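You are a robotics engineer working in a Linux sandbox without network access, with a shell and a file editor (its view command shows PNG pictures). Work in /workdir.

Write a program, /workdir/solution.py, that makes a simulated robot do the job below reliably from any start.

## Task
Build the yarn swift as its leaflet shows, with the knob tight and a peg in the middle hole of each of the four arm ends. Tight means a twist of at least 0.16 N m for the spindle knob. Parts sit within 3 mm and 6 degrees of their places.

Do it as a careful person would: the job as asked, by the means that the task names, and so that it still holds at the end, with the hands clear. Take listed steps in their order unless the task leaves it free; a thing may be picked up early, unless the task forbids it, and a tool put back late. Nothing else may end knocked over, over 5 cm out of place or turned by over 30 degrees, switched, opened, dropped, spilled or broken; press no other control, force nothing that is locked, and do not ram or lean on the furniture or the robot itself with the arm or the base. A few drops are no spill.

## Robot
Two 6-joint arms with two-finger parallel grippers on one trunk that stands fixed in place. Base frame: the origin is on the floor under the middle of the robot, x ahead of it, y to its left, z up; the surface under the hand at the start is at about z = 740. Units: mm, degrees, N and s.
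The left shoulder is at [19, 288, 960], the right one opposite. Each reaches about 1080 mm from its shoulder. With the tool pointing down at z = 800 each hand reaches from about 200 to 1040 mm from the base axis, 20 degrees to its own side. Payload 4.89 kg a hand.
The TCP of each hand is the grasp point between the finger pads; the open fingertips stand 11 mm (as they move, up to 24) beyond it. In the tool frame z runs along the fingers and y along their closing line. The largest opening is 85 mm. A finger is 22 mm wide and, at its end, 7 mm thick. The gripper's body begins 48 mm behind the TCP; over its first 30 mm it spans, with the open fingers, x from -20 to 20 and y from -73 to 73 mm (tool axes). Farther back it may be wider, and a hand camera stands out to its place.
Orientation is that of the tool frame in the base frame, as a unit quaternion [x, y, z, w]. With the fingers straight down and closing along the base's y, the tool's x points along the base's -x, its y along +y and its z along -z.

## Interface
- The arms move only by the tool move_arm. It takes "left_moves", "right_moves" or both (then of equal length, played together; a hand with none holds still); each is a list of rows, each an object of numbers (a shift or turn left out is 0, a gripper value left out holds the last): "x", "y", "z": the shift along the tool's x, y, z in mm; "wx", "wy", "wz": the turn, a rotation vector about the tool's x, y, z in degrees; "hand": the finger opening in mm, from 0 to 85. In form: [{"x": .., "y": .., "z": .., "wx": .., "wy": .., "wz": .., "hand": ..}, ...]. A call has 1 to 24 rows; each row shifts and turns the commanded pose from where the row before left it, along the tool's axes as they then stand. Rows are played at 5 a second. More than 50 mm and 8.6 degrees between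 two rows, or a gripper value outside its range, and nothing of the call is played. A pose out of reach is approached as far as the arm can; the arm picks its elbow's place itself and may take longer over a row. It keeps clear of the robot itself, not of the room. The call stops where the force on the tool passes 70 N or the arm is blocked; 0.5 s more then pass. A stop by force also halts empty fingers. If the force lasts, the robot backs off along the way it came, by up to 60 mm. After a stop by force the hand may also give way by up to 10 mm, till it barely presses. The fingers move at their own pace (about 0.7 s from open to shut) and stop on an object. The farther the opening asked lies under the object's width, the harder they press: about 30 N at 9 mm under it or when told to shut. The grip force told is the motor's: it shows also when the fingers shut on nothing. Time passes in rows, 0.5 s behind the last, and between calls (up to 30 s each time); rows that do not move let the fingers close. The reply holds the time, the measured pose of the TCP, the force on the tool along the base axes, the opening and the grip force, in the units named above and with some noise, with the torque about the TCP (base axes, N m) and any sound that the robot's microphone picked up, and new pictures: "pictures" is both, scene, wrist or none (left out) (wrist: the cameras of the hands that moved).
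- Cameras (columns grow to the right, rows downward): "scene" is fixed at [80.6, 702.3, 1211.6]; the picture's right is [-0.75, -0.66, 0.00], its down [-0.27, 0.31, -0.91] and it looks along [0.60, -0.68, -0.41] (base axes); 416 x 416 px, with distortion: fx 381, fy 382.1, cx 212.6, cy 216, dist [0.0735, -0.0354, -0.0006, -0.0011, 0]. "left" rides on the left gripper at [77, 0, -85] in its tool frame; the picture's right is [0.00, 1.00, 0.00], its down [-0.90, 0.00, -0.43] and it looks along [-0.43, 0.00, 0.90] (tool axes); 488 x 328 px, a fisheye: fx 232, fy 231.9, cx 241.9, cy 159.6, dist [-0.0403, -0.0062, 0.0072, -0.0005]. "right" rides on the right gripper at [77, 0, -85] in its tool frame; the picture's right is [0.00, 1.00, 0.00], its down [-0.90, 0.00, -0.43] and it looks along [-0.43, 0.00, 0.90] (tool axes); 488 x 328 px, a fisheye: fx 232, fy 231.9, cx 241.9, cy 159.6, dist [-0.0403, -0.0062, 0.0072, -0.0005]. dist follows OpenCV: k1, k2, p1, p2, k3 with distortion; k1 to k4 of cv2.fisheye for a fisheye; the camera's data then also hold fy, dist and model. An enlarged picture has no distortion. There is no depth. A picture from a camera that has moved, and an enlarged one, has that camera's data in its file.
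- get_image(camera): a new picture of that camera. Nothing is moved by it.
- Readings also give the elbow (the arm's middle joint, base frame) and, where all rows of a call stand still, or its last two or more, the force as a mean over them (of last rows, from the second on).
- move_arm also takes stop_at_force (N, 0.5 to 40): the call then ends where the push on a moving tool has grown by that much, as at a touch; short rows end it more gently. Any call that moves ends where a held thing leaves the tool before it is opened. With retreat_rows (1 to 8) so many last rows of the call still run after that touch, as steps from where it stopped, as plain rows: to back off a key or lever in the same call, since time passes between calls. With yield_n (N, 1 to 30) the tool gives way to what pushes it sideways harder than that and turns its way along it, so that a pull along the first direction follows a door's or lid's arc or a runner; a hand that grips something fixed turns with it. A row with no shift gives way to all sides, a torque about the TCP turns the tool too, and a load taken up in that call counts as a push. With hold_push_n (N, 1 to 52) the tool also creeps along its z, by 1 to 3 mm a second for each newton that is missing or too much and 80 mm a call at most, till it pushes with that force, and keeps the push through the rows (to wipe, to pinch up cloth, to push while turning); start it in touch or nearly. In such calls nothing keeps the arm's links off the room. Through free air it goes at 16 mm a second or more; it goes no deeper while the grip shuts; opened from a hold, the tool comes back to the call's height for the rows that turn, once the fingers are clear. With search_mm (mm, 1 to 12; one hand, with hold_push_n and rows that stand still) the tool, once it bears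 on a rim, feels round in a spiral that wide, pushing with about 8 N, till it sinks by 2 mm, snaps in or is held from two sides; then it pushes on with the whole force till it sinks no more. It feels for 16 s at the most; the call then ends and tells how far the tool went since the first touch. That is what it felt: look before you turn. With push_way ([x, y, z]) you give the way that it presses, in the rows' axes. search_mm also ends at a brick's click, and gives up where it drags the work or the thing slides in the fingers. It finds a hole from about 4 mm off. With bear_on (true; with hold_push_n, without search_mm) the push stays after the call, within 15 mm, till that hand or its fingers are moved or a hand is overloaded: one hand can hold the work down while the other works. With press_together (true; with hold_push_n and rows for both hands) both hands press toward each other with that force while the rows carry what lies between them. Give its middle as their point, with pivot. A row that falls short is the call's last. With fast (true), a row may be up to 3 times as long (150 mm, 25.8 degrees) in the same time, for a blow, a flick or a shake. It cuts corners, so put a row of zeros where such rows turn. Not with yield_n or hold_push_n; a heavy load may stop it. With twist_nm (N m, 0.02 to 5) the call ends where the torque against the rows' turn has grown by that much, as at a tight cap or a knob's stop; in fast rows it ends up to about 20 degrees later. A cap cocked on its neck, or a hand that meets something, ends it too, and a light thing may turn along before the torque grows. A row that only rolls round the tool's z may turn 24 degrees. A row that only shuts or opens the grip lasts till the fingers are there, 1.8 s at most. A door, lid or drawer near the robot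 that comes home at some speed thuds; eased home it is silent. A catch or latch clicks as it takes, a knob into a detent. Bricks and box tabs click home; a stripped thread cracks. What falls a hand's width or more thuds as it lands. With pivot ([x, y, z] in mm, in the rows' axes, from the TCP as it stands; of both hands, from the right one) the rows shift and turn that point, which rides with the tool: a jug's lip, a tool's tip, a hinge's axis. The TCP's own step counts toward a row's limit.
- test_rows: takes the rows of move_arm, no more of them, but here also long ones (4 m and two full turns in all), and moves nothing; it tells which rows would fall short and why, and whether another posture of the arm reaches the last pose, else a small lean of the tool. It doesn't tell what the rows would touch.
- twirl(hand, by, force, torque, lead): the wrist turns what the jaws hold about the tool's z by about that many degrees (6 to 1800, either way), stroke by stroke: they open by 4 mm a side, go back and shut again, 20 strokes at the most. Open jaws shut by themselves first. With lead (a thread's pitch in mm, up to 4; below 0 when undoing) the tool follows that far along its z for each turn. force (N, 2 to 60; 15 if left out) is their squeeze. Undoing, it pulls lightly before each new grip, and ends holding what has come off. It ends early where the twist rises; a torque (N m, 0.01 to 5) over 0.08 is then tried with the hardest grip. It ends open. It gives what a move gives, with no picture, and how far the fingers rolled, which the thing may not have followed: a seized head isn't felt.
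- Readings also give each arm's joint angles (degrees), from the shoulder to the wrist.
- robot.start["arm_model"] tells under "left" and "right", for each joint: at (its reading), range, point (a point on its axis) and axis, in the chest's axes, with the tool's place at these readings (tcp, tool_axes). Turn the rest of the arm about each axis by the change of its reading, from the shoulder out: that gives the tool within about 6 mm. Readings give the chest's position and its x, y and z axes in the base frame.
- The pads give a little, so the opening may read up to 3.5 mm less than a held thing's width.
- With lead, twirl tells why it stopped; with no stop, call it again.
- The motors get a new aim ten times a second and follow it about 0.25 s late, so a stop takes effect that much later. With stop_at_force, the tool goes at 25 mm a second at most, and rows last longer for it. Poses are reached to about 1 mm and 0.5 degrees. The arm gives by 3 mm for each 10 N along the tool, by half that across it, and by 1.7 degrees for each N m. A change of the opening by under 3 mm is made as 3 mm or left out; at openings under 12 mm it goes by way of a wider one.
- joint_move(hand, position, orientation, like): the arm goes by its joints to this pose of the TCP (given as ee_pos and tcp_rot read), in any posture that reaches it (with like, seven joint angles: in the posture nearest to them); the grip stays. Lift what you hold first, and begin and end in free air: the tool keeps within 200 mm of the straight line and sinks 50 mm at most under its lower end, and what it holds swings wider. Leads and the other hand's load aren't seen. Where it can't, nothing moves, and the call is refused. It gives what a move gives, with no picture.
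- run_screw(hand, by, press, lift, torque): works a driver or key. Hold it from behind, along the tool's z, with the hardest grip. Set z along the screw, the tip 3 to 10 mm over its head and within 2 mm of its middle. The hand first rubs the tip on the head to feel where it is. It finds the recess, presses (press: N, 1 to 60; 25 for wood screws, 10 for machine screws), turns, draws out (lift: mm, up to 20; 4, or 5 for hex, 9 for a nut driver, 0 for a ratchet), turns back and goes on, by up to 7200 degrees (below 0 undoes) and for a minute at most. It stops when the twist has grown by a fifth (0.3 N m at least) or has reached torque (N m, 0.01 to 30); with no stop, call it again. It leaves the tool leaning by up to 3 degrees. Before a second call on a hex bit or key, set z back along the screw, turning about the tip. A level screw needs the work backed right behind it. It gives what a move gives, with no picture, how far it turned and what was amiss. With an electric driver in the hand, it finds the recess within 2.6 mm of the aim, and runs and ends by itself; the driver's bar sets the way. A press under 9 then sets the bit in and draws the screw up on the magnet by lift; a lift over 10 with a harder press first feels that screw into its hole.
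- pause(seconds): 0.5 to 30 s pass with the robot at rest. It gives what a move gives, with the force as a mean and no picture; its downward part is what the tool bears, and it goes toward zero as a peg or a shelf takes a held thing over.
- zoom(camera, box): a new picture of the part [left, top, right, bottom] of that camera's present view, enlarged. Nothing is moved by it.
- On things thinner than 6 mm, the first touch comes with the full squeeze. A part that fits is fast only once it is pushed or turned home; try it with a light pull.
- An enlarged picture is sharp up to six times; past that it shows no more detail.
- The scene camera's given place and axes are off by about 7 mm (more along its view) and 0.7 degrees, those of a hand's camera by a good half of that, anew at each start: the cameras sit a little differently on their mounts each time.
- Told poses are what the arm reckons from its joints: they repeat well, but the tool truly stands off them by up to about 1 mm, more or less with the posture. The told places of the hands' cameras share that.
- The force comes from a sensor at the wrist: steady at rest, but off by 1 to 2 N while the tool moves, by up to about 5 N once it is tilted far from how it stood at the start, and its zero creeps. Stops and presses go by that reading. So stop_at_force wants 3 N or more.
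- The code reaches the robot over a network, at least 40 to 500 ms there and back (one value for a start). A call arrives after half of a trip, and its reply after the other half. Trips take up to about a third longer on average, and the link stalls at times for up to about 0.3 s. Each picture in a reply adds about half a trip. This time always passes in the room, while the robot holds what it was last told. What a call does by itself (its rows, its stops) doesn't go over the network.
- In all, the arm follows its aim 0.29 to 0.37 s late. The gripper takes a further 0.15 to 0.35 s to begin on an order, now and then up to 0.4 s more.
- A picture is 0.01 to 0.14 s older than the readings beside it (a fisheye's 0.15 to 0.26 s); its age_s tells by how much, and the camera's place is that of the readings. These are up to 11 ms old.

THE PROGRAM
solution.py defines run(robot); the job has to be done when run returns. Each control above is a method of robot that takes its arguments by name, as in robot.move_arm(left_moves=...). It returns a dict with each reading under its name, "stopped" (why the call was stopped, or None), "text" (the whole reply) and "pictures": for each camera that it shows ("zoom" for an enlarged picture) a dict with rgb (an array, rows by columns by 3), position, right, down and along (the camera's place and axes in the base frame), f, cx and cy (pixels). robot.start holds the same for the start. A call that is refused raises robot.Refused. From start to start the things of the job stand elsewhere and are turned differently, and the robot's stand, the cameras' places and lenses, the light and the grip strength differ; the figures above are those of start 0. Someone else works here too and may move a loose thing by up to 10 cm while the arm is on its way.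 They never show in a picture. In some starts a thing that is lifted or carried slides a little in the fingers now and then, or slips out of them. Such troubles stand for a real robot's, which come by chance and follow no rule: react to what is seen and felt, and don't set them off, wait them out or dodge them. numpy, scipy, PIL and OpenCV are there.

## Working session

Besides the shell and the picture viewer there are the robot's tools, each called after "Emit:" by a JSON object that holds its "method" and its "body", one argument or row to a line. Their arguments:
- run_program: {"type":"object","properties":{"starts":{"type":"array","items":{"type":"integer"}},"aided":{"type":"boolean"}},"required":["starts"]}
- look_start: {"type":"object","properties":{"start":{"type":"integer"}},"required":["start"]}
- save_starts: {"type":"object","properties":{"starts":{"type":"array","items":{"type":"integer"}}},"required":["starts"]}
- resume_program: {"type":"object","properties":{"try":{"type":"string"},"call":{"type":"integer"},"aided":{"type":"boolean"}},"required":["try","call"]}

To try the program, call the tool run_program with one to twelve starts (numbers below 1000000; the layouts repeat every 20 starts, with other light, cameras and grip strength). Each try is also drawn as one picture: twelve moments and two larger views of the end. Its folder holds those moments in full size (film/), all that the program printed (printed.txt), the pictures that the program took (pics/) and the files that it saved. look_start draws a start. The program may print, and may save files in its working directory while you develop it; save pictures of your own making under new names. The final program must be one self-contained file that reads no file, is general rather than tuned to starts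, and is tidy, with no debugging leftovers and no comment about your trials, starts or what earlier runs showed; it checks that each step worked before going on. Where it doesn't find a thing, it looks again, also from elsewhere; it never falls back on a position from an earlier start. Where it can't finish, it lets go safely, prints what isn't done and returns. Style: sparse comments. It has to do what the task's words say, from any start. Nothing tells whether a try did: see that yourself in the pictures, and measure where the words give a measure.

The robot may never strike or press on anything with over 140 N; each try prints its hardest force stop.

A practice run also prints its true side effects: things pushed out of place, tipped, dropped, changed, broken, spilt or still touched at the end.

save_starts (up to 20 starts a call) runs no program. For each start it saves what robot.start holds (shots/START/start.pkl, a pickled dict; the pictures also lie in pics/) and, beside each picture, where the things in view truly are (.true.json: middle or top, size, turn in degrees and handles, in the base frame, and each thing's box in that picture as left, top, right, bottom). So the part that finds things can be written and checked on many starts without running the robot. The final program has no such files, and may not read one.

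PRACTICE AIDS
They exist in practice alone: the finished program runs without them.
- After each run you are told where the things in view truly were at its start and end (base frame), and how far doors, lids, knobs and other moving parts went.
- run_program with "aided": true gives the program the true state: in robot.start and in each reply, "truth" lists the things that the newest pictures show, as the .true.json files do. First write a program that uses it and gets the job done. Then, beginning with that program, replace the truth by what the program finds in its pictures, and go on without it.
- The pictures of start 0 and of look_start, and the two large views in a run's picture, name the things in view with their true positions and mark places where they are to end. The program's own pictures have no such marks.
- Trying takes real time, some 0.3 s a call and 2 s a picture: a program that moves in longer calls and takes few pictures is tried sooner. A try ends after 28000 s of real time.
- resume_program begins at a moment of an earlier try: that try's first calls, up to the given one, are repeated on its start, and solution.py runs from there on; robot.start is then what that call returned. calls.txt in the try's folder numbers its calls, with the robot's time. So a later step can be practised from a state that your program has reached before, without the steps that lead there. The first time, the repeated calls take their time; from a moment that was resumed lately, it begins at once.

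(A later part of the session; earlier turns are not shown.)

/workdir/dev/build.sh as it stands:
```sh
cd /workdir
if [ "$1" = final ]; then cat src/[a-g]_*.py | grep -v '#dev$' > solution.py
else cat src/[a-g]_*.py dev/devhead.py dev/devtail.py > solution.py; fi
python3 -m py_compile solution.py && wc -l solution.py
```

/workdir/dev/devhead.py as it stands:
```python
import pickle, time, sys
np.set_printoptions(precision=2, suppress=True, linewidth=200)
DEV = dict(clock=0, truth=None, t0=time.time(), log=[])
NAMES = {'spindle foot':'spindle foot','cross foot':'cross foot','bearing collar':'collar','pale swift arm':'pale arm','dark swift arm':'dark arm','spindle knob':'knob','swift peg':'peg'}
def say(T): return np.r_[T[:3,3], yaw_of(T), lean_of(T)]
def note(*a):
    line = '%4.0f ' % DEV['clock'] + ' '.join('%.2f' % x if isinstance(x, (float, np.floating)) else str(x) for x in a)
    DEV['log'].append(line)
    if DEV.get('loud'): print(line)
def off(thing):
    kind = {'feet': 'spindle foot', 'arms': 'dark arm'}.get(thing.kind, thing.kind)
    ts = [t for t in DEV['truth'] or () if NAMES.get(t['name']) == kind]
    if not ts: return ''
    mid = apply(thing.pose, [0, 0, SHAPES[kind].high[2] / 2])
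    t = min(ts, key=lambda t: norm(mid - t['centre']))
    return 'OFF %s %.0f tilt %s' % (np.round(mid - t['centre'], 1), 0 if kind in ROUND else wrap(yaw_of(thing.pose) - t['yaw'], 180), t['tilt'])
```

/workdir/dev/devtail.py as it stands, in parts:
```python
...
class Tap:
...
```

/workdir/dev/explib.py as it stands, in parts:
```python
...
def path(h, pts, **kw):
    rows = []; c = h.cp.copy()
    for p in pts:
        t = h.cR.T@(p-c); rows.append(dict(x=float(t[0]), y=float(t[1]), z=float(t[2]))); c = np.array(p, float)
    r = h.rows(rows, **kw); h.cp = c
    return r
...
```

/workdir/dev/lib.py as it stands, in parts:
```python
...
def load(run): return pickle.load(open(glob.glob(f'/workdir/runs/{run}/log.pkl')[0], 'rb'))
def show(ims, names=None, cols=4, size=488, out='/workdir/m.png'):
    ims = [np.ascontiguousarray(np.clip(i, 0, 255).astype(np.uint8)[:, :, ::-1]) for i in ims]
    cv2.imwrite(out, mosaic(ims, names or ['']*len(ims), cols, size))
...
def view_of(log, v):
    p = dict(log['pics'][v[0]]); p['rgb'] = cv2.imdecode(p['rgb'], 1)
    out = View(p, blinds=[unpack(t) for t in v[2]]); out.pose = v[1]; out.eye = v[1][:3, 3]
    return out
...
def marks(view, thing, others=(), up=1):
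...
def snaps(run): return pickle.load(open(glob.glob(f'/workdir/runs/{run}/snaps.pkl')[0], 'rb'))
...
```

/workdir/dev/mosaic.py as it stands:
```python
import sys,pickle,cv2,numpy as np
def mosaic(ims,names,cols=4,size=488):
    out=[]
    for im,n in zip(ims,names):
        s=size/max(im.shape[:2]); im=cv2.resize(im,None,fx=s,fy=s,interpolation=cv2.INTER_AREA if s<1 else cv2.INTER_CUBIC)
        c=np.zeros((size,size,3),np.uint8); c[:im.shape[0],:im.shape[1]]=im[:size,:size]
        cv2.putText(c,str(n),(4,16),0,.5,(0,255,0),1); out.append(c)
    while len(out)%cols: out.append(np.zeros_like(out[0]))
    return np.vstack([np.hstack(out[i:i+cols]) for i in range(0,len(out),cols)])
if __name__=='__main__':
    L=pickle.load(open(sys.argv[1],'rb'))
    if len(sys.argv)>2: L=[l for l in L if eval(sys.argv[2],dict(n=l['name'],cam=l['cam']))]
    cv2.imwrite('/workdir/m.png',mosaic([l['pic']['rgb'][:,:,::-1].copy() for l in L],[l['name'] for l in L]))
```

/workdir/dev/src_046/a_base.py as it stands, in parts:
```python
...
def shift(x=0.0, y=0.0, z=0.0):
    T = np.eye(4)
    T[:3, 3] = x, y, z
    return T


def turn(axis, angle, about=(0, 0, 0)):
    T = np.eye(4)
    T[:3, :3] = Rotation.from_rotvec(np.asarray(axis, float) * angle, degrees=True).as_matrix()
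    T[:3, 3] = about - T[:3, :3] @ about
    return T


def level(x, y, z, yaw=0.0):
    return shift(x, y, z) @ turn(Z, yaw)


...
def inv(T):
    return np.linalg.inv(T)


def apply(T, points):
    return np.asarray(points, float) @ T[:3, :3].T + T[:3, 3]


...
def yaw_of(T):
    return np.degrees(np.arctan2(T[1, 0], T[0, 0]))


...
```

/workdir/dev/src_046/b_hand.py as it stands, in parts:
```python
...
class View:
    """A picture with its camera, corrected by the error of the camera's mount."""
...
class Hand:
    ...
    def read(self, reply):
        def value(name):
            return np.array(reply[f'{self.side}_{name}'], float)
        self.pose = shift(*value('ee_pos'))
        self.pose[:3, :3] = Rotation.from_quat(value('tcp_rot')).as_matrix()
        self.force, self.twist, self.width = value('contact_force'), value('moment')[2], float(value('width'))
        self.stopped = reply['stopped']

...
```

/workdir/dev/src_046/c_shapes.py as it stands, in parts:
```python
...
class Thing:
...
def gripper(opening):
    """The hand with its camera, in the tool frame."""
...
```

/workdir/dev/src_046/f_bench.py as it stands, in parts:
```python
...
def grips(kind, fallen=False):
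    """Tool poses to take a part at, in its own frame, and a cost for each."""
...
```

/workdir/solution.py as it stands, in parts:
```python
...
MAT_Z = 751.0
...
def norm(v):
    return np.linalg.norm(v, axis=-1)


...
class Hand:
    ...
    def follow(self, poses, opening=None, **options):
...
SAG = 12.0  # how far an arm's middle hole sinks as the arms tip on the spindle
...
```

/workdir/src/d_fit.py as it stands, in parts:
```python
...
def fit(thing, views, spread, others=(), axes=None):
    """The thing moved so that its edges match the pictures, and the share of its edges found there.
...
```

Emit:
{"method": "run_program", "body": {
  "starts": [120,121,122,123,124,125,126,127,128,129]
}}

```text
start 120: the program ran to its end; ended at 857 s after 493 calls; force stops 0; side effects: none; picture: runs/048_start120/film.png
truly, at the start (base frame, mm): spindle foot middle [786.0, 3.0, 790.0], turned 80.0 degrees; cross foot middle [677.0, 274.0, 760.0], turned 92.0 degrees; bearing collar middle [597.0, 314.0, 766.0], turned 39.0 degrees; pale swift arm middle [526.0, 248.0, 759.0], turned -89.0 degrees; dark swift arm middle [595.0, -135.0, 759.0], turned -89.0 degrees; swift peg middle [691.0, -213.0, 810.0], turned -89.0 degrees; swift peg middle [692.0, -273.0, 810.0], turned -89.0 degrees; swift peg middle [751.0, -212.0, 810.0], turned -89.0 degrees; swift peg middle [752.0, -272.0, 810.0], turned -89.0 degrees; spindle knob middle [667.0, -95.0, 764.0], turned -16.0 degrees; swift board middle [665.0, 61.0, 753.0], turned -89.0 degrees; swift leaflet middle [981.0, 194.0, 873.0], turned -89.0 degrees
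truly, at the end (base frame, mm): spindle foot middle [650.0, 53.0, 790.0], turned 124.0 degrees; cross foot middle [650.0, 53.0, 760.0], turned 34.0 degrees; bearing collar middle [650.0, 53.0, 784.0], turned 95.0 degrees; pale swift arm middle [650.0, 53.0, 807.0], turned 123.0 degrees; dark swift arm middle [650.0, 53.0, 807.0], turned 33.0 degrees; swift peg middle [770.0, 132.0, 859.0], turned 78.0 degrees; swift peg middle [571.0, 174.0, 859.0], turned 64.0 degrees; swift peg middle [530.0, -26.0, 859.0], turned -72.0 degrees; swift peg middle [729.0, -68.0, 859.0], turned 168.0 degrees; spindle knob middle [650.0, 53.0, 830.0], turned -7.0 degrees
The swift is built.

start 121: the program ran to its end; ended at 750 s after 480 calls; force stops 0; side effects: none; picture: runs/048_start121/film.png
truly, at the start (base frame, mm): spindle foot middle [887.0, -127.0, 790.0], turned 89.0 degrees; cross foot middle [851.0, 212.0, 760.0], turned -86.0 degrees; bearing collar middle [732.0, 284.0, 766.0], turned -125.0 degrees; pale swift arm middle [625.0, 200.0, 759.0], turned -90.0 degrees; dark swift arm middle [683.0, -185.0, 759.0], turned -90.0 degrees; swift peg middle [777.0, -266.0, 810.0], turned -90.0 degrees; swift peg middle [776.0, -326.0, 810.0], turned -90.0 degrees; swift peg middle [837.0, -266.0, 810.0], turned -90.0 degrees; swift peg middle [836.0, -326.0, 810.0], turned -90.0 degrees; spindle knob middle [748.0, -137.0, 764.0], turned 74.0 degrees; swift board middle [759.0, 9.0, 753.0], turned -90.0 degrees
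truly, at the end (base frame, mm): spindle foot middle [727.0, 56.0, 790.0], turned 127.0 degrees; cross foot middle [727.0, 56.0, 760.0], turned -143.0 degrees; bearing collar middle [727.0, 56.0, 784.0], turned -120.0 degrees; pale swift arm middle [727.0, 56.0, 807.0], turned 126.0 degrees; dark swift arm middle [727.0, 56.0, 807.0], turned 36.0 degrees; swift peg middle [844.0, 142.0, 858.0], turned 82.0 degrees; swift peg middle [812.0, -61.0, 859.0], turned 81.0 degrees; swift peg middle [612.0, -28.0, 859.0], turned -69.0 degrees; swift peg middle [642.0, 171.0, 859.0], turned 81.0 degrees; spindle knob middle [727.0, 56.0, 830.0], turned 106.0 degrees
Not done: a peg is stuck 6 mm short of home

start 122: the program ran to its end; ended at 714 s after 472 calls; force stops 0; side effects: none; picture: runs/048_start122/film.png
truly, at the start (base frame, mm): spindle foot middle [802.0, -34.0, 790.0], turned 86.0 degrees; cross foot middle [655.0, 480.0, 760.0], turned -118.0 degrees; bearing collar middle [778.0, 371.0, 766.0], turned -100.0 degrees; pale swift arm middle [521.0, 350.0, 759.0], turned -91.0 degrees; dark swift arm middle [577.0, -36.0, 759.0], turned -91.0 degrees; swift peg middle [670.0, -117.0, 810.0], turned -91.0 degrees; swift peg middle [670.0, -177.0, 810.0], turned -91.0 degrees; swift peg middle [730.0, -118.0, 810.0], turned -91.0 degrees; swift peg middle [730.0, -178.0, 810.0], turned -91.0 degrees; spindle knob middle [632.0, 23.0, 764.0], turned -90.0 degrees; swift board middle [654.0, 158.0, 753.0], turned -91.0 degrees; swift leaflet middle [974.0, 304.0, 873.0], turned -91.0 degrees
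truly, at the end (base frame, mm): spindle foot middle [620.0, 140.0, 790.0], turned 17.0 degrees; cross foot middle [620.0, 140.0, 760.0], turned 107.0 degrees; bearing collar middle [620.0, 140.0, 784.0], turned -128.0 degrees; pale swift arm middle [620.0, 140.0, 807.0], turned -161.0 degrees; dark swift arm middle [620.0, 140.0, 807.0], turned -71.0 degrees; swift peg middle [484.0, 95.0, 859.0], turned -118.0 degrees; swift peg middle [667.0, 3.0, 858.0], turned -26.0 degrees; swift peg middle [756.0, 185.0, 859.0], turned -26.0 degrees; swift peg middle [574.0, 276.0, 858.0], turned -27.0 degrees; spindle knob middle [620.0, 140.0, 830.0], turned -83.0 degrees
Not done: a peg is stuck 3 mm short of home

start 123: the program ran to its end; ended at 901 s after 506 calls; force stops 0; side effects: none; picture: runs/048_start123/film.png
truly, at the start (base frame, mm): spindle foot middle [747.0, -21.0, 790.0], turned 65.0 degrees; cross foot middle [747.0, 302.0, 760.0], turned 86.0 degrees; bearing collar middle [609.0, 251.0, 766.0], turned -84.0 degrees; pale swift arm middle [513.0, 192.0, 759.0], turned -90.0 degrees; dark swift arm middle [562.0, -2.0, 759.0], turned -91.0 degrees; swift peg middle [668.0, -273.0, 810.0], turned -90.0 degrees; swift peg middle [668.0, -333.0, 810.0], turned -90.0 degrees; swift peg middle [728.0, -273.0, 810.0], turned -90.0 degrees; swift peg middle [728.0, -333.0, 810.0], turned -90.0 degrees; spindle knob middle [639.0, -147.0, 764.0], turned 119.0 degrees; swift board middle [648.0, 2.0, 753.0], turned -90.0 degrees; swift leaflet middle [968.0, 153.0, 873.0], turned -90.0 degrees
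truly, at the end (base frame, mm): spindle foot middle [631.0, 10.0, 790.0], turned 129.0 degrees; cross foot middle [631.0, 11.0, 760.0], turned 39.0 degrees; bearing collar middle [631.0, 10.0, 784.0], turned -104.0 degrees; pale swift arm middle [631.0, 10.0, 807.0], turned -52.0 degrees; dark swift arm middle [631.0, 10.0, 807.0], turned -142.0 degrees; swift peg middle [519.0, -79.0, 859.0], turned -97.0 degrees; swift peg middle [721.0, -103.0, 859.0], turned -97.0 degrees; swift peg middle [745.0, 99.0, 858.0], turned -68.0 degrees; swift peg middle [543.0, 124.0, 859.0], turned -7.0 degrees; spindle knob middle [631.0, 10.0, 830.0], turned 135.0 degrees
Mishap: the spindle foot is not where it should be
The swift is built.

start 124: the program ran to its end; ended at 716 s after 502 calls; force stops 0; side effects: none; picture: runs/048_start124/film.png
truly, at the start (base frame, mm): spindle foot middle [883.0, 69.0, 790.0], turned -77.0 degrees; cross foot middle [791.0, 358.0, 760.0], turned -93.0 degrees; bearing collar middle [894.0, 313.0, 766.0], turned -43.0 degrees; pale swift arm middle [634.0, 254.0, 759.0], turned -91.0 degrees; dark swift arm middle [691.0, -132.0, 759.0], turned -91.0 degrees; swift peg middle [784.0, -213.0, 810.0], turned -91.0 degrees; swift peg middle [783.0, -273.0, 810.0], turned -91.0 degrees; swift peg middle [844.0, -214.0, 810.0], turned -91.0 degrees; swift peg middle [843.0, -274.0, 810.0], turned -91.0 degrees; spindle knob middle [748.0, -118.0, 764.0], turned 88.0 degrees; swift board middle [767.0, 62.0, 753.0], turned -91.0 degrees
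truly, at the end (base frame, mm): spindle foot middle [740.0, 24.0, 790.0], turned -56.0 degrees; cross foot middle [741.0, 24.0, 760.0], turned -146.0 degrees; bearing collar middle [740.0, 24.0, 784.0], turned -72.0 degrees; pale swift arm middle [740.0, 24.0, 807.0], turned 124.0 degrees; dark swift arm middle [740.0, 24.0, 807.0], turned -146.0 degrees; swift peg middle [859.0, 104.0, 859.0], turned 79.0 degrees; swift peg middle [660.0, 143.0, 859.0], turned 65.0 degrees; swift peg middle [621.0, -56.0, 859.0], turned -70.0 degrees; swift peg middle [820.0, -96.0, 859.0], turned 170.0 degrees; spindle knob middle [740.0, 24.0, 830.0], turned 98.0 degrees
Not done: a peg is stuck 7 mm short of home

start 125: the program ran to its end; ended at 682 s after 483 calls; force stops 0; side effects: none; picture: runs/048_start125/film.png
truly, at the start (base frame, mm): spindle foot middle [670.0, 237.0, 790.0], turned 5.0 degrees; cross foot middle [645.0, 415.0, 760.0], turned -90.0 degrees; bearing collar middle [583.0, 481.0, 766.0], turned 72.0 degrees; pale swift arm middle [475.0, 350.0, 759.0], turned -90.0 degrees; dark swift arm middle [536.0, -35.0, 759.0], turned -90.0 degrees; swift peg middle [630.0, -115.0, 810.0], turned -90.0 degrees; swift peg middle [630.0, -175.0, 810.0], turned -90.0 degrees; swift peg middle [690.0, -115.0, 810.0], turned -90.0 degrees; swift peg middle [690.0, -175.0, 810.0], turned -90.0 degrees; spindle knob middle [590.0, -33.0, 764.0], turned -35.0 degrees; swift board middle [610.0, 160.0, 753.0], turned -90.0 degrees; swift leaflet middle [925.0, 264.0, 873.0], turned -92.0 degrees
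truly, at the end (base frame, mm): spindle foot middle [591.0, 150.0, 790.0], turned -57.0 degrees; cross foot middle [591.0, 150.0, 760.0], turned 33.0 degrees; bearing collar middle [591.0, 150.0, 784.0], turned 30.0 degrees; pale swift arm middle [591.0, 150.0, 807.0], turned -55.0 degrees; dark swift arm middle [591.0, 150.0, 807.0], turned -145.0 degrees; swift peg middle [473.0, 67.0, 858.0], turned -100.0 degrees; swift peg middle [709.0, 233.0, 858.0], turned -54.0 degrees; swift peg middle [674.0, 33.0, 859.0], turned -84.0 degrees; swift peg middle [508.0, 268.0, 859.0], turned -11.0 degrees; spindle knob middle [591.0, 150.0, 830.0], turned -23.0 degrees
Not done: a peg is stuck 6 mm short of home

start 126: the program ran to its end; ended at 840 s after 560 calls; force stops 0; side effects: none; picture: runs/048_start126/film.png
truly, at the start (base frame, mm): spindle foot middle [721.0, 81.0, 790.0], turned -130.0 degrees; cross foot middle [699.0, 395.0, 760.0], turned -154.0 degrees; bearing collar middle [712.0, 261.0, 766.0], turned -55.0 degrees; pale swift arm middle [525.0, 250.0, 759.0], turned -90.0 degrees; dark swift arm middle [586.0, -135.0, 759.0], turned -90.0 degrees; swift peg middle [680.0, -215.0, 810.0], turned -90.0 degrees; swift peg middle [680.0, -275.0, 810.0], turned -90.0 degrees; swift peg middle [740.0, -215.0, 810.0], turned -90.0 degrees; swift peg middle [740.0, -275.0, 810.0], turned -90.0 degrees; spindle knob middle [636.0, -125.0, 764.0], turned -98.0 degrees; swift board middle [660.0, 60.0, 753.0], turned -90.0 degrees
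truly, at the end (base frame, mm): spindle foot middle [627.0, 137.0, 790.0], turned -21.0 degrees; cross foot middle [627.0, 137.0, 760.0], turned -111.0 degrees; bearing collar middle [627.0, 137.0, 784.0], turned -79.0 degrees; pale swift arm middle [627.0, 137.0, 807.0], turned 159.0 degrees; dark swift arm middle [627.0, 137.0, 807.0], turned -111.0 degrees; swift peg middle [679.0, 272.0, 859.0], turned 115.0 degrees; swift peg middle [762.0, 85.0, 859.0], turned 112.0 degrees; swift peg middle [576.0, 3.0, 859.0], turned -65.0 degrees; swift peg middle [493.0, 188.0, 859.0], turned 113.0 degrees; spindle knob middle [627.0, 137.0, 830.0], turned -61.0 degrees
Mishap: the pale arm slipped out of the fingers
Mishap: the pale arm slipped out of the fingers
The swift is built.

start 127: the program ran to its end; ended at 719 s after 474 calls; force stops 0; side effects: none; picture: runs/048_start127/film.png
truly, at the start (base frame, mm): spindle foot middle [867.0, 166.0, 790.0], turned 94.0 degrees; cross foot middle [770.0, 414.0, 760.0], turned 94.0 degrees; bearing collar middle [708.0, 436.0, 766.0], turned -170.0 degrees; pale swift arm middle [615.0, 295.0, 759.0], turned -88.0 degrees; dark swift arm middle [687.0, -88.0, 759.0], turned -88.0 degrees; swift peg middle [783.0, -165.0, 810.0], turned -88.0 degrees; swift peg middle [785.0, -225.0, 810.0], turned -88.0 degrees; swift peg middle [843.0, -164.0, 810.0], turned -88.0 degrees; swift peg middle [845.0, -224.0, 810.0], turned -88.0 degrees; spindle knob middle [768.0, -67.0, 764.0], turned 115.0 degrees; swift board middle [756.0, 109.0, 753.0], turned -88.0 degrees
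truly, at the end (base frame, mm): spindle foot middle [725.0, 67.0, 790.0], turned 27.0 degrees; cross foot middle [725.0, 67.0, 760.0], turned 117.0 degrees; bearing collar middle [725.0, 67.0, 784.0], turned 154.0 degrees; pale swift arm middle [725.0, 67.0, 807.0], turned 29.0 degrees; dark swift arm middle [725.0, 67.0, 807.0], turned 119.0 degrees; swift peg middle [851.0, 137.0, 859.0], turned 74.0 degrees; swift peg middle [655.0, 194.0, 858.0], turned 60.0 degrees; swift peg middle [599.0, -1.0, 862.0], turned -77.0 degrees; swift peg middle [794.0, -60.0, 858.0], turned 164.0 degrees; spindle knob middle [725.0, 67.0, 830.0], turned 131.0 degrees
The swift is built.

start 128: the program ran to its end; ended at 805 s after 568 calls; force stops 1, the hardest at 88 N; side effects: none; picture: runs/048_start128/film.png
truly, at the start (base frame, mm): spindle foot middle [826.0, 63.0, 790.0], turned 122.0 degrees; cross foot middle [822.0, 410.0, 760.0], turned -56.0 degrees; bearing collar middle [686.0, 377.0, 766.0], turned -31.0 degrees; pale swift arm middle [619.0, 295.0, 759.0], turned -89.0 degrees; dark swift arm middle [689.0, -88.0, 759.0], turned -89.0 degrees; swift peg middle [784.0, -166.0, 810.0], turned -89.0 degrees; swift peg middle [786.0, -226.0, 810.0], turned -89.0 degrees; swift peg middle [844.0, -165.0, 810.0], turned -89.0 degrees; swift peg middle [846.0, -225.0, 810.0], turned -89.0 degrees; spindle knob middle [768.0, -91.0, 764.0], turned -89.0 degrees; swift board middle [758.0, 108.0, 753.0], turned -89.0 degrees
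truly, at the end (base frame, mm): spindle foot middle [638.0, -226.0, 794.0], turned -159.0 degrees; cross foot middle [641.0, -226.0, 764.0], turned 110.0 degrees; bearing collar middle [638.0, -226.0, 788.0], turned 11.0 degrees; pale swift arm middle [636.0, -226.0, 811.0], turned -7.0 degrees; dark swift arm middle [636.0, -226.0, 811.0], turned 83.0 degrees; swift peg middle [615.0, -371.0, 855.0], turned -52.0 degrees; swift peg middle [489.0, -209.0, 849.0], turned -67.0 degrees; swift peg middle [844.0, -165.0, 810.0], turned -89.0 degrees; swift peg middle [776.0, -244.0, 876.0], turned -50.0 degrees; spindle knob middle [634.0, -226.0, 834.0], turned 10.0 degrees
Mishap: the pale arm is not where it should be
Mishap: not found: swift
Mishap: not found: swift
Mishap: not found: swift
Mishap: not found: swift
Mishap: not found: swift
Not done: 2 of the arm ends have no peg

start 129: the program ran to its end; ended at 783 s after 503 calls; force stops 0; side effects: none; picture: runs/048_start129/film.png
truly, at the start (base frame, mm): spindle foot middle [905.0, 171.0, 790.0], turned -83.0 degrees; cross foot middle [794.0, 412.0, 760.0], turned 12.0 degrees; bearing collar middle [798.0, 307.0, 766.0], turned -149.0 degrees; pale swift arm middle [632.0, 303.0, 759.0], turned -90.0 degrees; dark swift arm middle [690.0, -83.0, 759.0], turned -90.0 degrees; swift peg middle [784.0, -164.0, 810.0], turned -90.0 degrees; swift peg middle [783.0, -224.0, 810.0], turned -90.0 degrees; swift peg middle [844.0, -164.0, 810.0], turned -90.0 degrees; swift peg middle [843.0, -224.0, 810.0], turned -90.0 degrees; spindle knob middle [765.0, -56.0, 764.0], turned 142.0 degrees; swift board middle [766.0, 112.0, 753.0], turned -90.0 degrees; swift leaflet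 middle [1072.0, 205.0, 873.0], turned -90.0 degrees
truly, at the end (base frame, mm): spindle foot middle [734.0, 68.0, 790.0], turned -48.0 degrees; cross foot middle [734.0, 68.0, 760.0], turned 42.0 degrees; bearing collar middle [734.0, 68.0, 784.0], turned 167.0 degrees; pale swift arm middle [734.0, 68.0, 807.0], turned 133.0 degrees; dark swift arm middle [734.0, 68.0, 807.0], turned -137.0 degrees; swift peg middle [839.0, 166.0, 859.0], turned 89.0 degrees; swift peg middle [832.0, -38.0, 859.0], turned 90.0 degrees; swift peg middle [629.0, -29.0, 859.0], turned -76.0 degrees; swift peg middle [636.0, 173.0, 859.0], turned 87.0 degrees; spindle knob middle [734.0, 68.0, 830.0], turned 152.0 degrees
Not done: a peg is stuck 6 mm short of home
```

View /workdir/runs/048_start128/film.png

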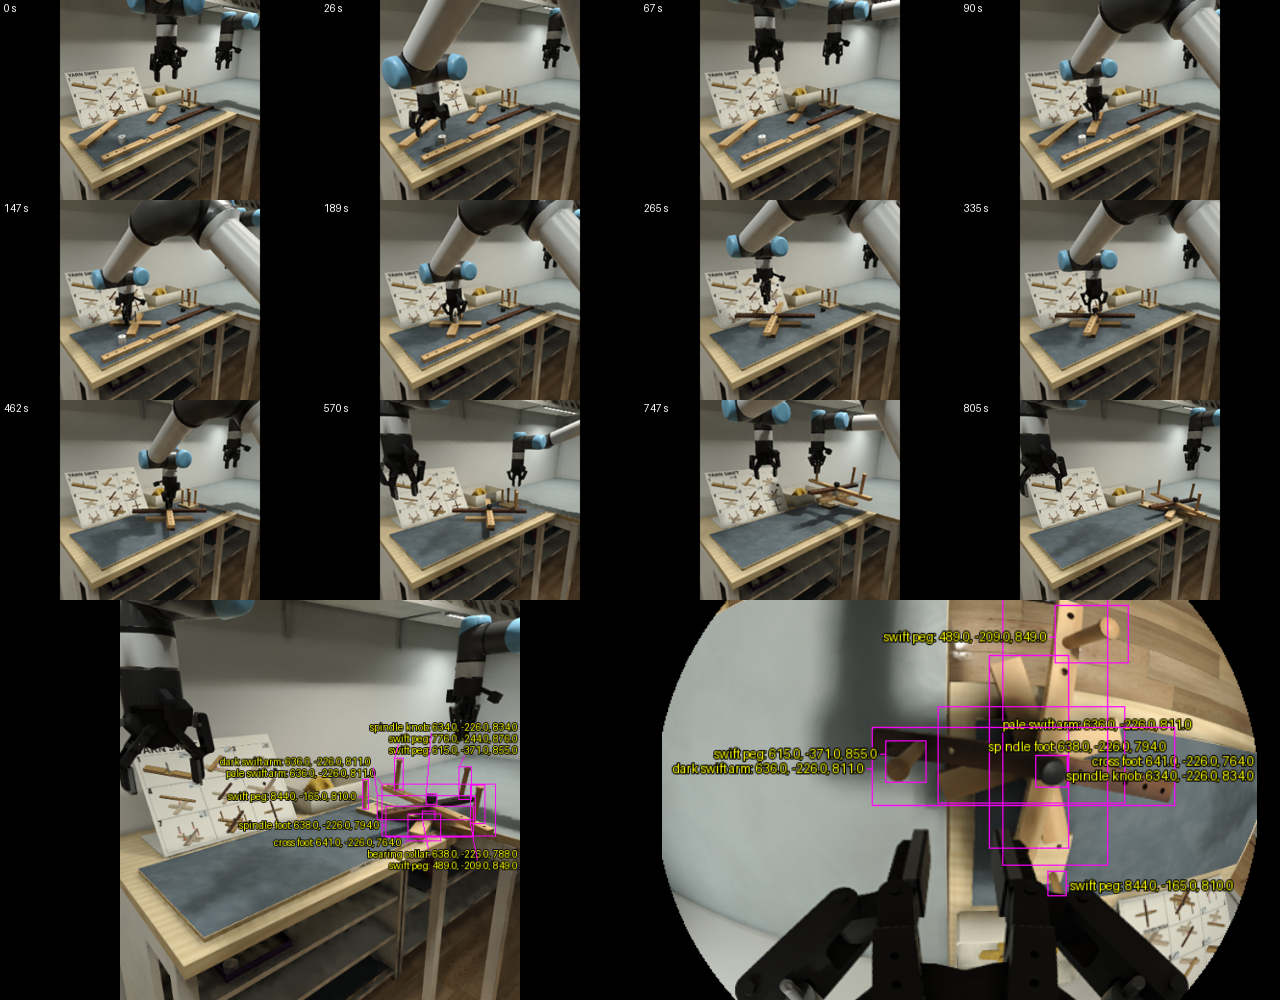

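```bash
cd /workdir && awk '$2>535 && $2<690 {printf "%s:%s:%s ", $1,$2,substr($4,1,4)}' runs/048_start128/calls.txt; echo; ls runs/048_start128/pics | grep png | awk -F_ '$1>395 && $1<490' | sed 's/.png//' | tr '\n' ' '
```

```text
357:535.3:move 358:535.5:zoom 359:538.2:move 360:539.8:move 361:541.3:move 362:543.9:move 363:544.0:zoom 364:544.2:zoom 365:546.1:move 366:546.3:zoom 367:546.5:zoom 368:546.8:zoom 369:548.5:move 370:549.6:move 371:554.0:move 372:556.3:move 373:559.5:move 374:559.6:zoom 375:562.6:move 376:564.0:move 377:565.8:move 378:566.0:zoom 379:570.3:move 380:570.5:zoom 381:573.6:move 382:573.7:zoom 383:576.5:move 384:577.9:move 385:579.3:move 386:585.0:move 387:586.4:move 388:586.5:zoom 389:586.8:zoom 390:588.6:move 391:588.8:zoom 392:589.0:zoom 393:589.3:zoom 394:591.0:move 395:592.0:move 396:596.0:move 397:598.2:move 398:601.7:move 399:602.0:zoom 400:604.9:move 401:606.3:move 402:608.2:move 403:608.3:zoom 404:612.7:move 405:612.8:zoom 406:616.0:move 407:616.1:zoom 408:618.9:move 409:620.3:move 410:621.7:move 411:626.6:move 412:626.8:zoom 413:627.0:zoom 414:628.8:move 415:629.0:zoom 416:629.2:zoom 417:629.5:zoom 418:631.2:move 419:632.3:move 420:635.8:move 421:638.0:move 422:642.0:move 423:642.1:zoom 424:646.3:move 425:646.4:zoom 426:652.3:move 427:654.1:move 428:654.3:zoom 429:654.5:zoom 430:656.4:move 431:656.5:zoom 432:656.7:zoom 433:658.5:move 434:661.0:move 435:664.1:move 436:664.2:get_ 437:664.4:get_ 438:664.9:zoom 439:665.7:zoom 440:666.0:zoom 441:666.3:zoom 442:666.6:zoom 443:666.8:zoom 444:667.1:zoom 445:669.0:move 446:671.2:move 447:671.4:get_ 448:671.5:get_ 449:672.2:zoom 450:672.5:zoom 451:672.8:zoom 452:675.1:move 453:678.0:move 454:678.1:get_ 455:678.3:get_ 456:678.9:zoom 457:679.2:zoom 458:679.5:zoom 459:682.8:move 460:686.2:move 461:686.4:get_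 462:686.6:get_ 463:689.1:move 
398_zoom 400_zoom 406_zoom 407_zoom 409_zoom 410_zoom 411_zoom 417_zoom 421_zoom 424_zoom 426_zoom 432_zoom 433_zoom 435_zoom 436_zoom 437_zoom 444_zoom 448_zoom 450_zoom 452_zoom 457_zoom 458_zoom 460_zoom 461_zoom 462_zoom 469_zoom 471_zoom 474_zoom 475_zoom 477_zoom 478_zoom 482_left 483_right 484_zoom 485_zoom 486_zoom 487_zoom 488_zoom 489_zoom 
```

```bash
cd /workdir && cat > /tmp/d1.py <<'E'
exec(open('/workdir/dev/lib.py').read())
DEV['loud'] = False
import os
cases = []
for run in sorted(os.listdir('/workdir/runs')):
    if int(run[:3]) < 31 or not os.path.exists(f'/workdir/runs/{run}/log.pkl'): continue
    log = load(run); arm = None; byview = {}
    for f in log['fits']:
        k = f['thing'][0]
        if k in ('pale arm', 'dark arm') and len(f['views']) == 4: arm = (k, f['out']); n = len(cases)
        if k == 'peg' and f['axes'] is not None and tuple(f['spread'])[4] == 0.5 and arm:
            v = f['views'][0]
            cases.append(dict(run=run, clock=f['clock'], arm=arm, peg=f['out'], start=f['thing'][1], share=f['share'], view=v, pic=log['pics'][v[0]], axes=f['axes'], truth=f['truth'], group=n))
pickle.dump(cases, open('/tmp/pegcases.pkl', 'wb')); print(len(cases))
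E
timeout 500 python3 /tmp/d1.py; cat > /tmp/d2.py <<'E'
exec(open('/workdir/dev/lib.py').read())
DEV['loud'] = False
cases = pickle.load(open('/tmp/pegcases.pkl', 'rb'))
def vw(c): return view_of(dict(pics={c['view'][0]: c['pic']}), c['view'])
def seen_depth(c, spread=(0.3, 0.3, 9, 2, 2, 3), d0=8):
    view, peg = vw(c), Thing('peg', c['peg']); view.blinds = view.blinds[:1] + [peg]
    kind, A = c['arm']
    mouth = peg.pose @ turn(Z, yaw_of(inv(peg.pose) @ A)) @ shift(z=d0)
    arm = Thing(kind, mouth @ shift(-145, 0, -16))
    found, share = fit(arm, [view], spread, [], mouth)
    return apply(inv(peg.pose) @ found.pose, [145, 0, 16]), share, found, view
if __name__ == '__main__':
    out = {}
    for c in cases:
        d, s, *_ = seen_depth(c)
        out.setdefault(c['run'], {}).setdefault(c['group'], []).append('%.1f(%.1f)' % (d[2], s))
    for r, g in out.items(): print(r, ' | '.join(' '.join(x) for x in g.values()))
E
timeout 300 python3 /tmp/d2.py
```

```text
138
032_start11 8.0(0.0) | 8.0(0.0) | 8.0(0.0) | 8.0(0.0)
032_start16 4.5(0.4) | 8.0(0.0) | 8.0(0.0) | 5.7(0.3)
032_start17 1.6(0.3) | 8.0(0.0) | 8.0(0.0) | 12.5(0.5) 1.6(0.8) 8.8(0.1) | 12.7(0.3)
032_start18 8.0(0.0) | 8.0(0.0) | 8.0(0.0)
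033_start20 8.0(0.0) | 8.0(0.0) | 8.0(0.0) | 8.0(0.0)
033_start22 14.8(0.7) | 8.0(0.0) | 7.8(0.4) | 5.8(0.5)
033_start32 8.0(0.0) | 8.0(0.0) 8.0(0.0) | 8.0(0.0) | 8.0(0.0)
033_start33 8.0(0.0) | 8.0(0.0) | 8.0(0.0) | 8.0(0.0)
033_start34 1.8(0.5) 8.0(0.0) | 8.0(0.0) | 8.0(0.0) | 8.0(0.0)
033_start35 12.8(0.9) | 8.0(0.0) | 8.0(0.0) 8.0(0.0) 8.0(0.0) | 13.4(1.0)
033_start36 12.0(0.5) | 8.0(0.0) | 8.0(0.0) 8.0(0.0) 8.0(0.0) | 8.0(0.0) | 8.0(0.0)
033_start37 8.0(0.0) | 8.0(0.0) | 8.0(0.0) | 8.0(0.0)
033_start38 8.0(0.0) | 8.0(0.0) | 8.0(0.0) | 8.0(0.0)
033_start39 8.0(0.0) | 8.0(0.0) | 8.0(0.0) | 8.0(0.0)
033_start41 8.0(0.0) | 8.0(0.0) | 8.0(0.0) | 8.0(0.0)
034_start31 8.0(0.0) | 8.0(0.0) | 8.0(0.0) | 8.0(0.0) 8.0(0.0)
036_start42 2.7(0.3) 3.0(0.3) | 7.1(0.8) | 8.0(0.0)
036_start43 4.2(0.3) | 8.0(0.0) | 8.0(0.0) | 8.0(0.0)
036_start44 8.0(0.0) | 8.0(0.0) | 8.0(0.0) | 8.0(0.0)
036_start45 8.0(0.0) | 8.0(0.0)
036_start47 8.0(0.0) | 8.0(0.0) | 8.0(0.0) | 8.0(0.0)
036_start48 8.0(0.0) | 8.0(0.0) 8.0(0.0) | 8.0(0.0) | 8.0(0.0)
036_start49 8.0(0.0) | 8.0(0.0) | 8.0(0.0) | 8.0(0.0)
036_start50 1.9(0.3) | 8.0(0.0) | 8.0(0.0) | 8.0(0.0)
036_start51 8.0(0.0) | 8.0(0.0) | 8.0(0.0) | 8.0(0.0) 8.0(0.0) 8.0(0.0)
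038_start45 8.0(0.0) | 8.0(0.0)
039_start45 8.0(0.0) | 8.0(0.0) | 8.0(0.0)
041_start104 12.3(0.5) | 8.0(0.0) | 7.8(0.4) | 11.0(0.4)
041_start107 8.0(0.0) 2.5(0.4) | 8.0(0.0) | 8.0(0.0) | 8.0(0.0) 8.0(0.0) 5.2(0.5)
043_start51 8.0(0.0)
044_start51 8.0(0.0) 8.0(0.0) 8.0(0.0) 8.0(0.0) 8.0(0.0) 8.0(0.0)
045_start104 12.3(0.5) | 8.0(0.0) | 8.0(0.0) | 12.6(0.6)
```

```bash
cd /workdir && cat > /tmp/d3.py <<'E'
__name__ = 'x'
exec(open('/tmp/d2.py').read())
ims, names = [], []
for c in [c for c in cases if c['run'] == '041_start107'][:6]:
    v = vw(c); ims.append(marks(v, Thing('peg', c['peg']))); names.append('%d %.2f' % (c['clock'], c['share']))
for n in (469, 471):
    ims.append(cv2.imread('/workdir/runs/048_start128/pics/%d_zoom.png' % n)[:, :, ::-1]); names.append('128: %d' % n)
show(ims, names, 4, 350)
E
python3 /tmp/d3.py
```

```text
(no output)
```

View /workdir/m.png

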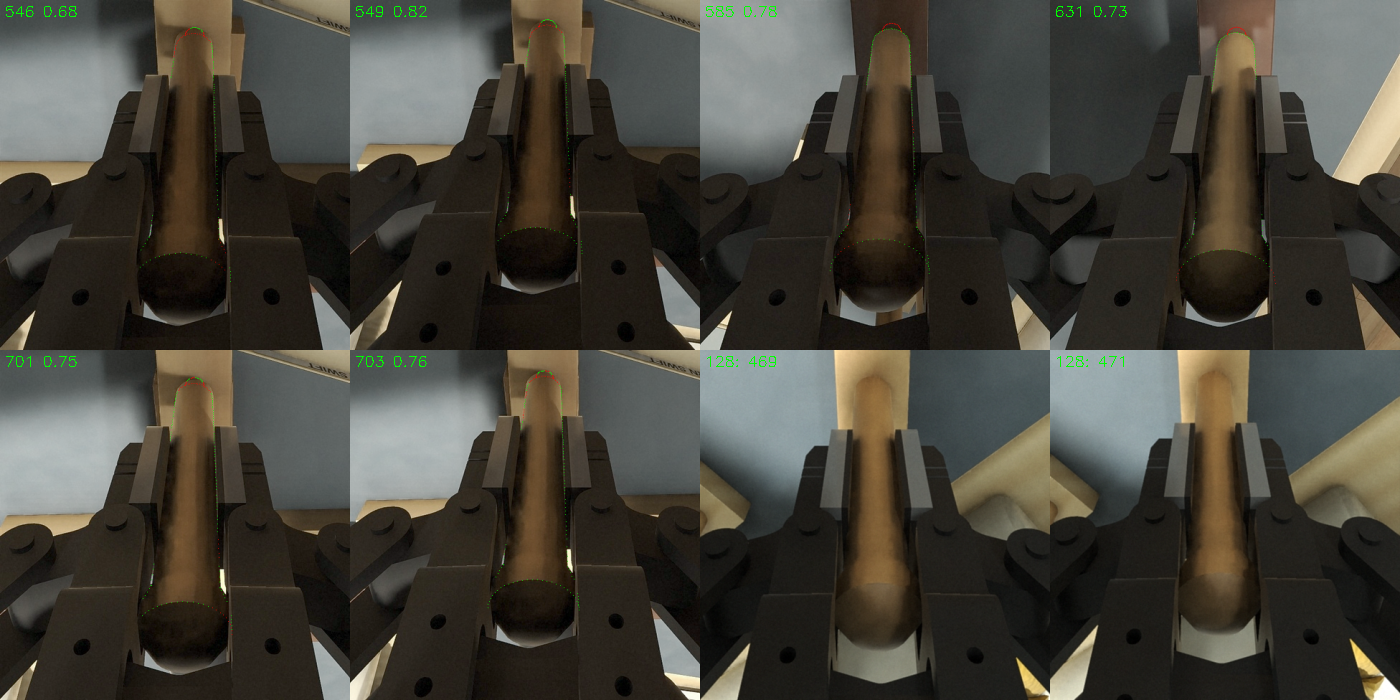

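```bash
cd /workdir && sh dev/build.sh && cat >> solution.py <<'E'

def run(robot):
    robot = Tap(robot)
    first = robot.start
    start = robot.pause(seconds=.5)
    start['pictures'] = {side: robot.get_image(camera=side)['pictures'][side] for side in ('left', 'right')}
    robot.start = start
    hand = Hand(robot, 'right')
    def tell(tag):
        r = robot.get_image(camera='scene'); robot.get_image(camera='right')
        ts = [t for t in r['truth'] if t['name'] in ('swift peg', 'dark swift arm', 'pale swift arm', 'spindle foot')]
        tip = apply(hand.pose, 79 * Z)
        near = min((t for t in ts if t['name'] == 'swift peg'), key=lambda t: norm(np.subtract(t['centre'], tip)))
        print(tag, 'tip', tip, 'est %.1f' % (MAT_Z + 64 - SAG - tip[2] - 0.35 * hand.force[2]), 'F', hand.force, 'peg', near['centre'], near['tilt'], [(t['name'][:4], t['tilt'], t['yaw'], t['centre']) for t in ts if t['name'] != 'swift peg'])
    print(first['stopped'], first['right_contact_force'])
    tell('push')
    for force in (18, 23):
        pivot = apply(hand.pose, 73 * Z)
        hand.follow([turn(hand.pose[:3, 1], a, pivot) @ hand.aim for a in (0, 0, 0, 0, 1, 2, 3, 2, 1, 0, -1, -2, -3, -2, -1, 0)], hold_push_n=force)
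        tell('rock %d' % force)
        hand.follow([hand.aim] * 8, hold_push_n=4)
        tell('ease')
E
```

```text
1710 solution.py
```

Emit:
{"method": "resume_program", "body": {
  "try": "048_start128",
  "call": 422,
  "aided": true
}}

```text
start 128: the program ran to its end; ended at 659 s after 17 calls; force stops 0; side effects: sw peg4 is still touched; picture: runs/049_start128/film.png
truly, at the start (base frame, mm): spindle foot middle [826.0, 63.0, 790.0], turned 122.0 degrees; cross foot middle [822.0, 410.0, 760.0], turned -56.0 degrees; bearing collar middle [686.0, 377.0, 766.0], turned -31.0 degrees; pale swift arm middle [619.0, 295.0, 759.0], turned -89.0 degrees; dark swift arm middle [689.0, -88.0, 759.0], turned -89.0 degrees; swift peg middle [784.0, -166.0, 810.0], turned -89.0 degrees; swift peg middle [786.0, -226.0, 810.0], turned -89.0 degrees; swift peg middle [844.0, -165.0, 810.0], turned -89.0 degrees; swift peg middle [846.0, -225.0, 810.0], turned -89.0 degrees; spindle knob middle [768.0, -91.0, 764.0], turned -89.0 degrees; swift board middle [758.0, 108.0, 753.0], turned -89.0 degrees
truly, at the end (base frame, mm): spindle foot middle [729.0, 64.0, 791.0], turned 140.0 degrees; cross foot middle [729.0, 64.0, 760.0], turned 50.0 degrees; bearing collar middle [729.0, 64.0, 784.0], turned -42.0 degrees; pale swift arm middle [729.0, 64.0, 808.0], turned -40.0 degrees; dark swift arm middle [729.0, 64.0, 808.0], turned 50.0 degrees; swift peg middle [640.0, -49.0, 861.0], turned -86.0 degrees; swift peg middle [624.0, 154.0, 874.0], turned -101.0 degrees; swift peg middle [844.0, -165.0, 810.0], turned -89.0 degrees; swift peg middle [843.0, -33.0, 845.0], turned -86.0 degrees; spindle knob middle [729.0, 64.0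, 830.0], turned -47.0 degrees; swift board middle [758.0, 108.0, 753.0], turned -89.0 degrees; yellow baby jumper middle [1072.0, -159.0, 769.0], its own corners (two of the hem, then the upper outer ends) [[1031.0, -88.0, 746.0], [1138.0, -269.0, 749.0], [1123.0, -129.0, 748.0], [1115.0, -131.0, 745.0]], the middle of its top edge [1109.0, -102.0, 759.0], 21% lying open; finishing basket middle [1075.0, -175.0, 780.0], turned -90.0 degrees; swift leaflet middle [1051.0, 243.0, 873.0], turned -89.0 degrees
stopped in row 17 (right hand): the force on the tool changed by as much as was asked; the commanded pose now lies on the row's line, as far along as the tool got [-0.1, 0.3, 4.9]
push tip [839.46 -29.92 787.96] est 13.1 F [ 0.9 -0.8  5.6] peg [844.0, -33.0, 845.0] 6 [('spin', 0, 140.0, [729.0, 64.0, 791.0]), ('pale', 6, -40.0, [729.0, 63.0, 808.0]), ('dark', 6, 50.0, [729.0, 64.0, 808.0])]
rock 18 tip [840.36 -29.61 785.39] est 11.3 F [ 3.3 -2.1 18. ] peg [844.0, -33.0, 842.0] 6 [('spin', 0, 140.0, [729.0, 64.0, 791.0]), ('pale', 7, -40.0, [729.0, 64.0, 808.0]), ('dark', 6, 50.0, [729.0, 64.0, 808.0])]
ease tip [839.82 -29.45 788.03] est 13.4 F [ 1.3 -0.8  4.5] peg [844.0, -32.0, 845.0] 6 [('spin', 0, 140.0, [729.0, 64.0, 790.0]), ('pale', 6, -40.0, [729.0, 64.0, 808.0]), ('dark', 6, 50.0, [729.0, 64.0, 808.0])]
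rock 23 tip [840.45 -29.92 783.79] est 11.3 F [ 3.5 -2.8 22.6] peg [844.0, -33.0, 841.0] 7 [('spin', 0, 140.0, [729.0, 64.0, 791.0]), ('pale', 7, -40.0, [729.0, 64.0, 808.0]), ('dark', 7, 50.0, [729.0, 64.0, 808.0])]
ease tip [839.   -29.75 787.34] est 14.2 F [ 0.1 -0.2  4.2] peg [843.0, -33.0, 845.0] 6 [('spin', 0, 140.0, [729.0, 64.0, 791.0]), ('pale', 6, -40.0, [729.0, 64.0, 808.0]), ('dark', 6, 50.0, [729.0, 64.0, 808.0])]
```

```bash
cd /workdir && cat > /tmp/d4.py <<'E'
__name__ = 'x'
exec(open('/tmp/d2.py').read())
def err(c, T):
    mid = apply(T, [0, 0, 57.5]); ts = [t for t in c['truth'] if t['name'] == 'swift peg']
    return min((mid - t['centre'] for t in ts), key=norm)[2]
cs = [c for c in cases if c['truth']]
if len(sys.argv) == 1:
    e = np.array([(err(c, c['peg']), -err(c, c['start']), c['share']) for c in cs])
    print(len(e)); print('true slide', np.sort(e[:, 1]).round(0).astype(int).tolist())
    print('errors', [(c['run'][4:], int(c['clock']), round(a, 1), round(b, 1), round(s, 2)) for c, (a, b, s) in zip(cs, e.tolist()) if abs(a) > 1.8])
    print('share pct', np.percentile(e[:, 2], [0, 5, 25, 50]))
    import json
    camera = snaps('041_start104')[-1]['hands'][1][3]
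    for n in (461, 462, 469, 471):
        f = '/workdir/runs/048_start128/pics/%03d_zoom.' % n; j = json.load(open(f + 'json')); j['rgb'] = cv2.imread(f + 'png')[:, :, ::-1]
        v = View(j); tool = v.told @ inv(camera); v.blinds = [Thing('hand', tool, gripper(15))]
        load = Thing('peg', tool @ inv(grips('peg')[0][0])); pads = level(*apply(tool, 12 * Z), np.degrees(np.arctan2(tool[0, 1], -tool[1, 1])))
        for sp in ((1, 1, 14, .7, 2, .7), (10, 1, 15, 1, 20, 3)):
            o, s = fit(load, [v], sp, [], pads); print(n, say(inv(load.pose) @ o.pose), round(s, 2))
E
timeout 300 python3 /tmp/d4.py
```

```text
138
true slide [-7, -3, -2, -2, -2, -1, -1, -1, -1, -1, -1, -1, -1, -1, -1, -1, -1, 0, 0, 0, 0, 0, 0, 0, 0, 0, 0, 0, 0, 0, 0, 0, 0, 0, 0, 0, 0, 0, 0, 0, 0, 0, 0, 0, 0, 0, 0, 0, 0, 0, 0, 0, 0, 0, 0, 0, 0, 0, 0, 0, 0, 0, 0, 0, 0, 0, 0, 0, 0, 0, 0, 0, 1, 1, 1, 1, 1, 1, 1, 1, 1, 1, 1, 1, 1, 1, 1, 1, 1, 1, 1, 1, 1, 1, 1, 1, 1, 1, 2, 2, 2, 2, 2, 2, 2, 2, 2, 2, 3, 3, 3, 3, 3, 3, 3, 3, 3, 4, 4, 4, 4, 4, 4, 4, 4, 4, 4, 4, 4, 4, 4, 4, 4, 5, 5, 6, 7, 11]
errors [('start11', 655, -1.9, 2.2, 0.53), ('start17', 917, -3.4, 11.0, 0.64), ('start17', 921, -4.9, 4.0, 0.62), ('start34', 569, -5.5, 5.6, 0.54), ('start35', 628, -5.6, 4.0, 0.56), ('start35', 673, 1.8, 4.0, 0.63), ('start35', 676, 2.3, -2.3, 0.6), ('start35', 679, 1.9, -2.0, 0.52), ('start36', 712, 2.4, 0.2, 0.63), ('start38', 780, -3.9, 4.1, 0.65), ('start31', 798, -3.2, 2.9, 0.69), ('start44', 671, -2.2, 3.9, 0.53), ('start44', 877, -4.0, 3.7, 0.73), ('start45', 721, -3.6, 3.8, 0.68), ('start48', 781, 2.2, -1.3, 0.63), ('start51', 1272, 2.5, -1.2, 0.78), ('start45', 722, -4.7, 4.3, 0.67), ('start45', 768, -3.4, 4.4, 0.71), ('start45', 723, -4.5, 4.0, 0.63), ('start45', 769, 2.3, 4.0, 0.79)]
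share pct [0.45 0.53 0.64 0.68]
461 [ 0.44  2.17  2.89 -0.01  0.71] 0.89
461 [ 5.58  2.48 -8.44  0.03  1.02] 0.79
462 [ 2.12  2.21 -0.7  -0.03  1.78] 0.54
462 [ 5.05  2.47 -7.23  0.03  1.16] 0.56
469 [ 1.83  0.7  -1.65 -0.    1.26] 0.25
469 [ 6.93 -0.39 -5.22  0.75  1.09] 0.36
471 [ 0.65  1.02  0.61 -0.    0.45] 0.36
471 [ 6.16 -0.23 -4.83  0.66  1.15] 0.38
```

```bash
cd /workdir && grep -h "peg touch" runs/03[1-9]*/notes.txt runs/04*/notes.txt | sed 's/.*peg touch \[[^]]*\] //' | awk '{print $1, $NF}' | sort -n | awk '{printf "%s%s ", $1, ($2=="True"?"":"F")}'; echo; grep -h "peg push" runs/03[1-9]*/notes.txt runs/04*/notes.txt | grep -c False
```

```text
4.26 8.71 10.31 10.32 10.45 10.67 10.72 10.76 10.77 10.78 10.98 11.09 11.10 11.36 11.36 11.38 11.40 11.65 11.77 11.78 11.79 11.88 12.06 12.12 12.18 12.22 12.28 12.34 12.38 12.46 12.49 12.53 12.56 12.62 12.63 12.69 12.79 12.83 12.86 12.90 12.90 12.93 12.98 12.99 13.14 13.17 13.22 13.22 13.32 13.32 13.36 13.37 13.39 13.53 13.53 13.53 13.55 13.56 13.60 13.62 13.71 13.73 13.80 13.82 13.84 13.89 13.89 13.91 13.93 13.95 13.97 13.99 14.05 14.11 14.12 14.14 14.29 14.30 14.32 14.32 14.36 14.38 14.39 14.40 14.50 14.57 14.58 14.62 14.64 14.66 14.66 14.68 14.69 14.73 14.77 14.78 14.84 14.89 14.91 14.94 15.09 15.10 15.21 15.22 15.24 15.25 15.26 15.28 15.29 15.35 15.41 15.52 15.54 15.54 15.62 15.74 15.78 16.00 16.08 16.10 16.17 16.20 16.23 16.31 16.33 16.39 16.57 16.57 16.75 16.84 16.92 16.98 16.99 17.04 17.05 17.05 17.05 17.09 17.11 17.14 17.26 17.34 17.34 17.36 17.47 17.93 18.07 
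0
```

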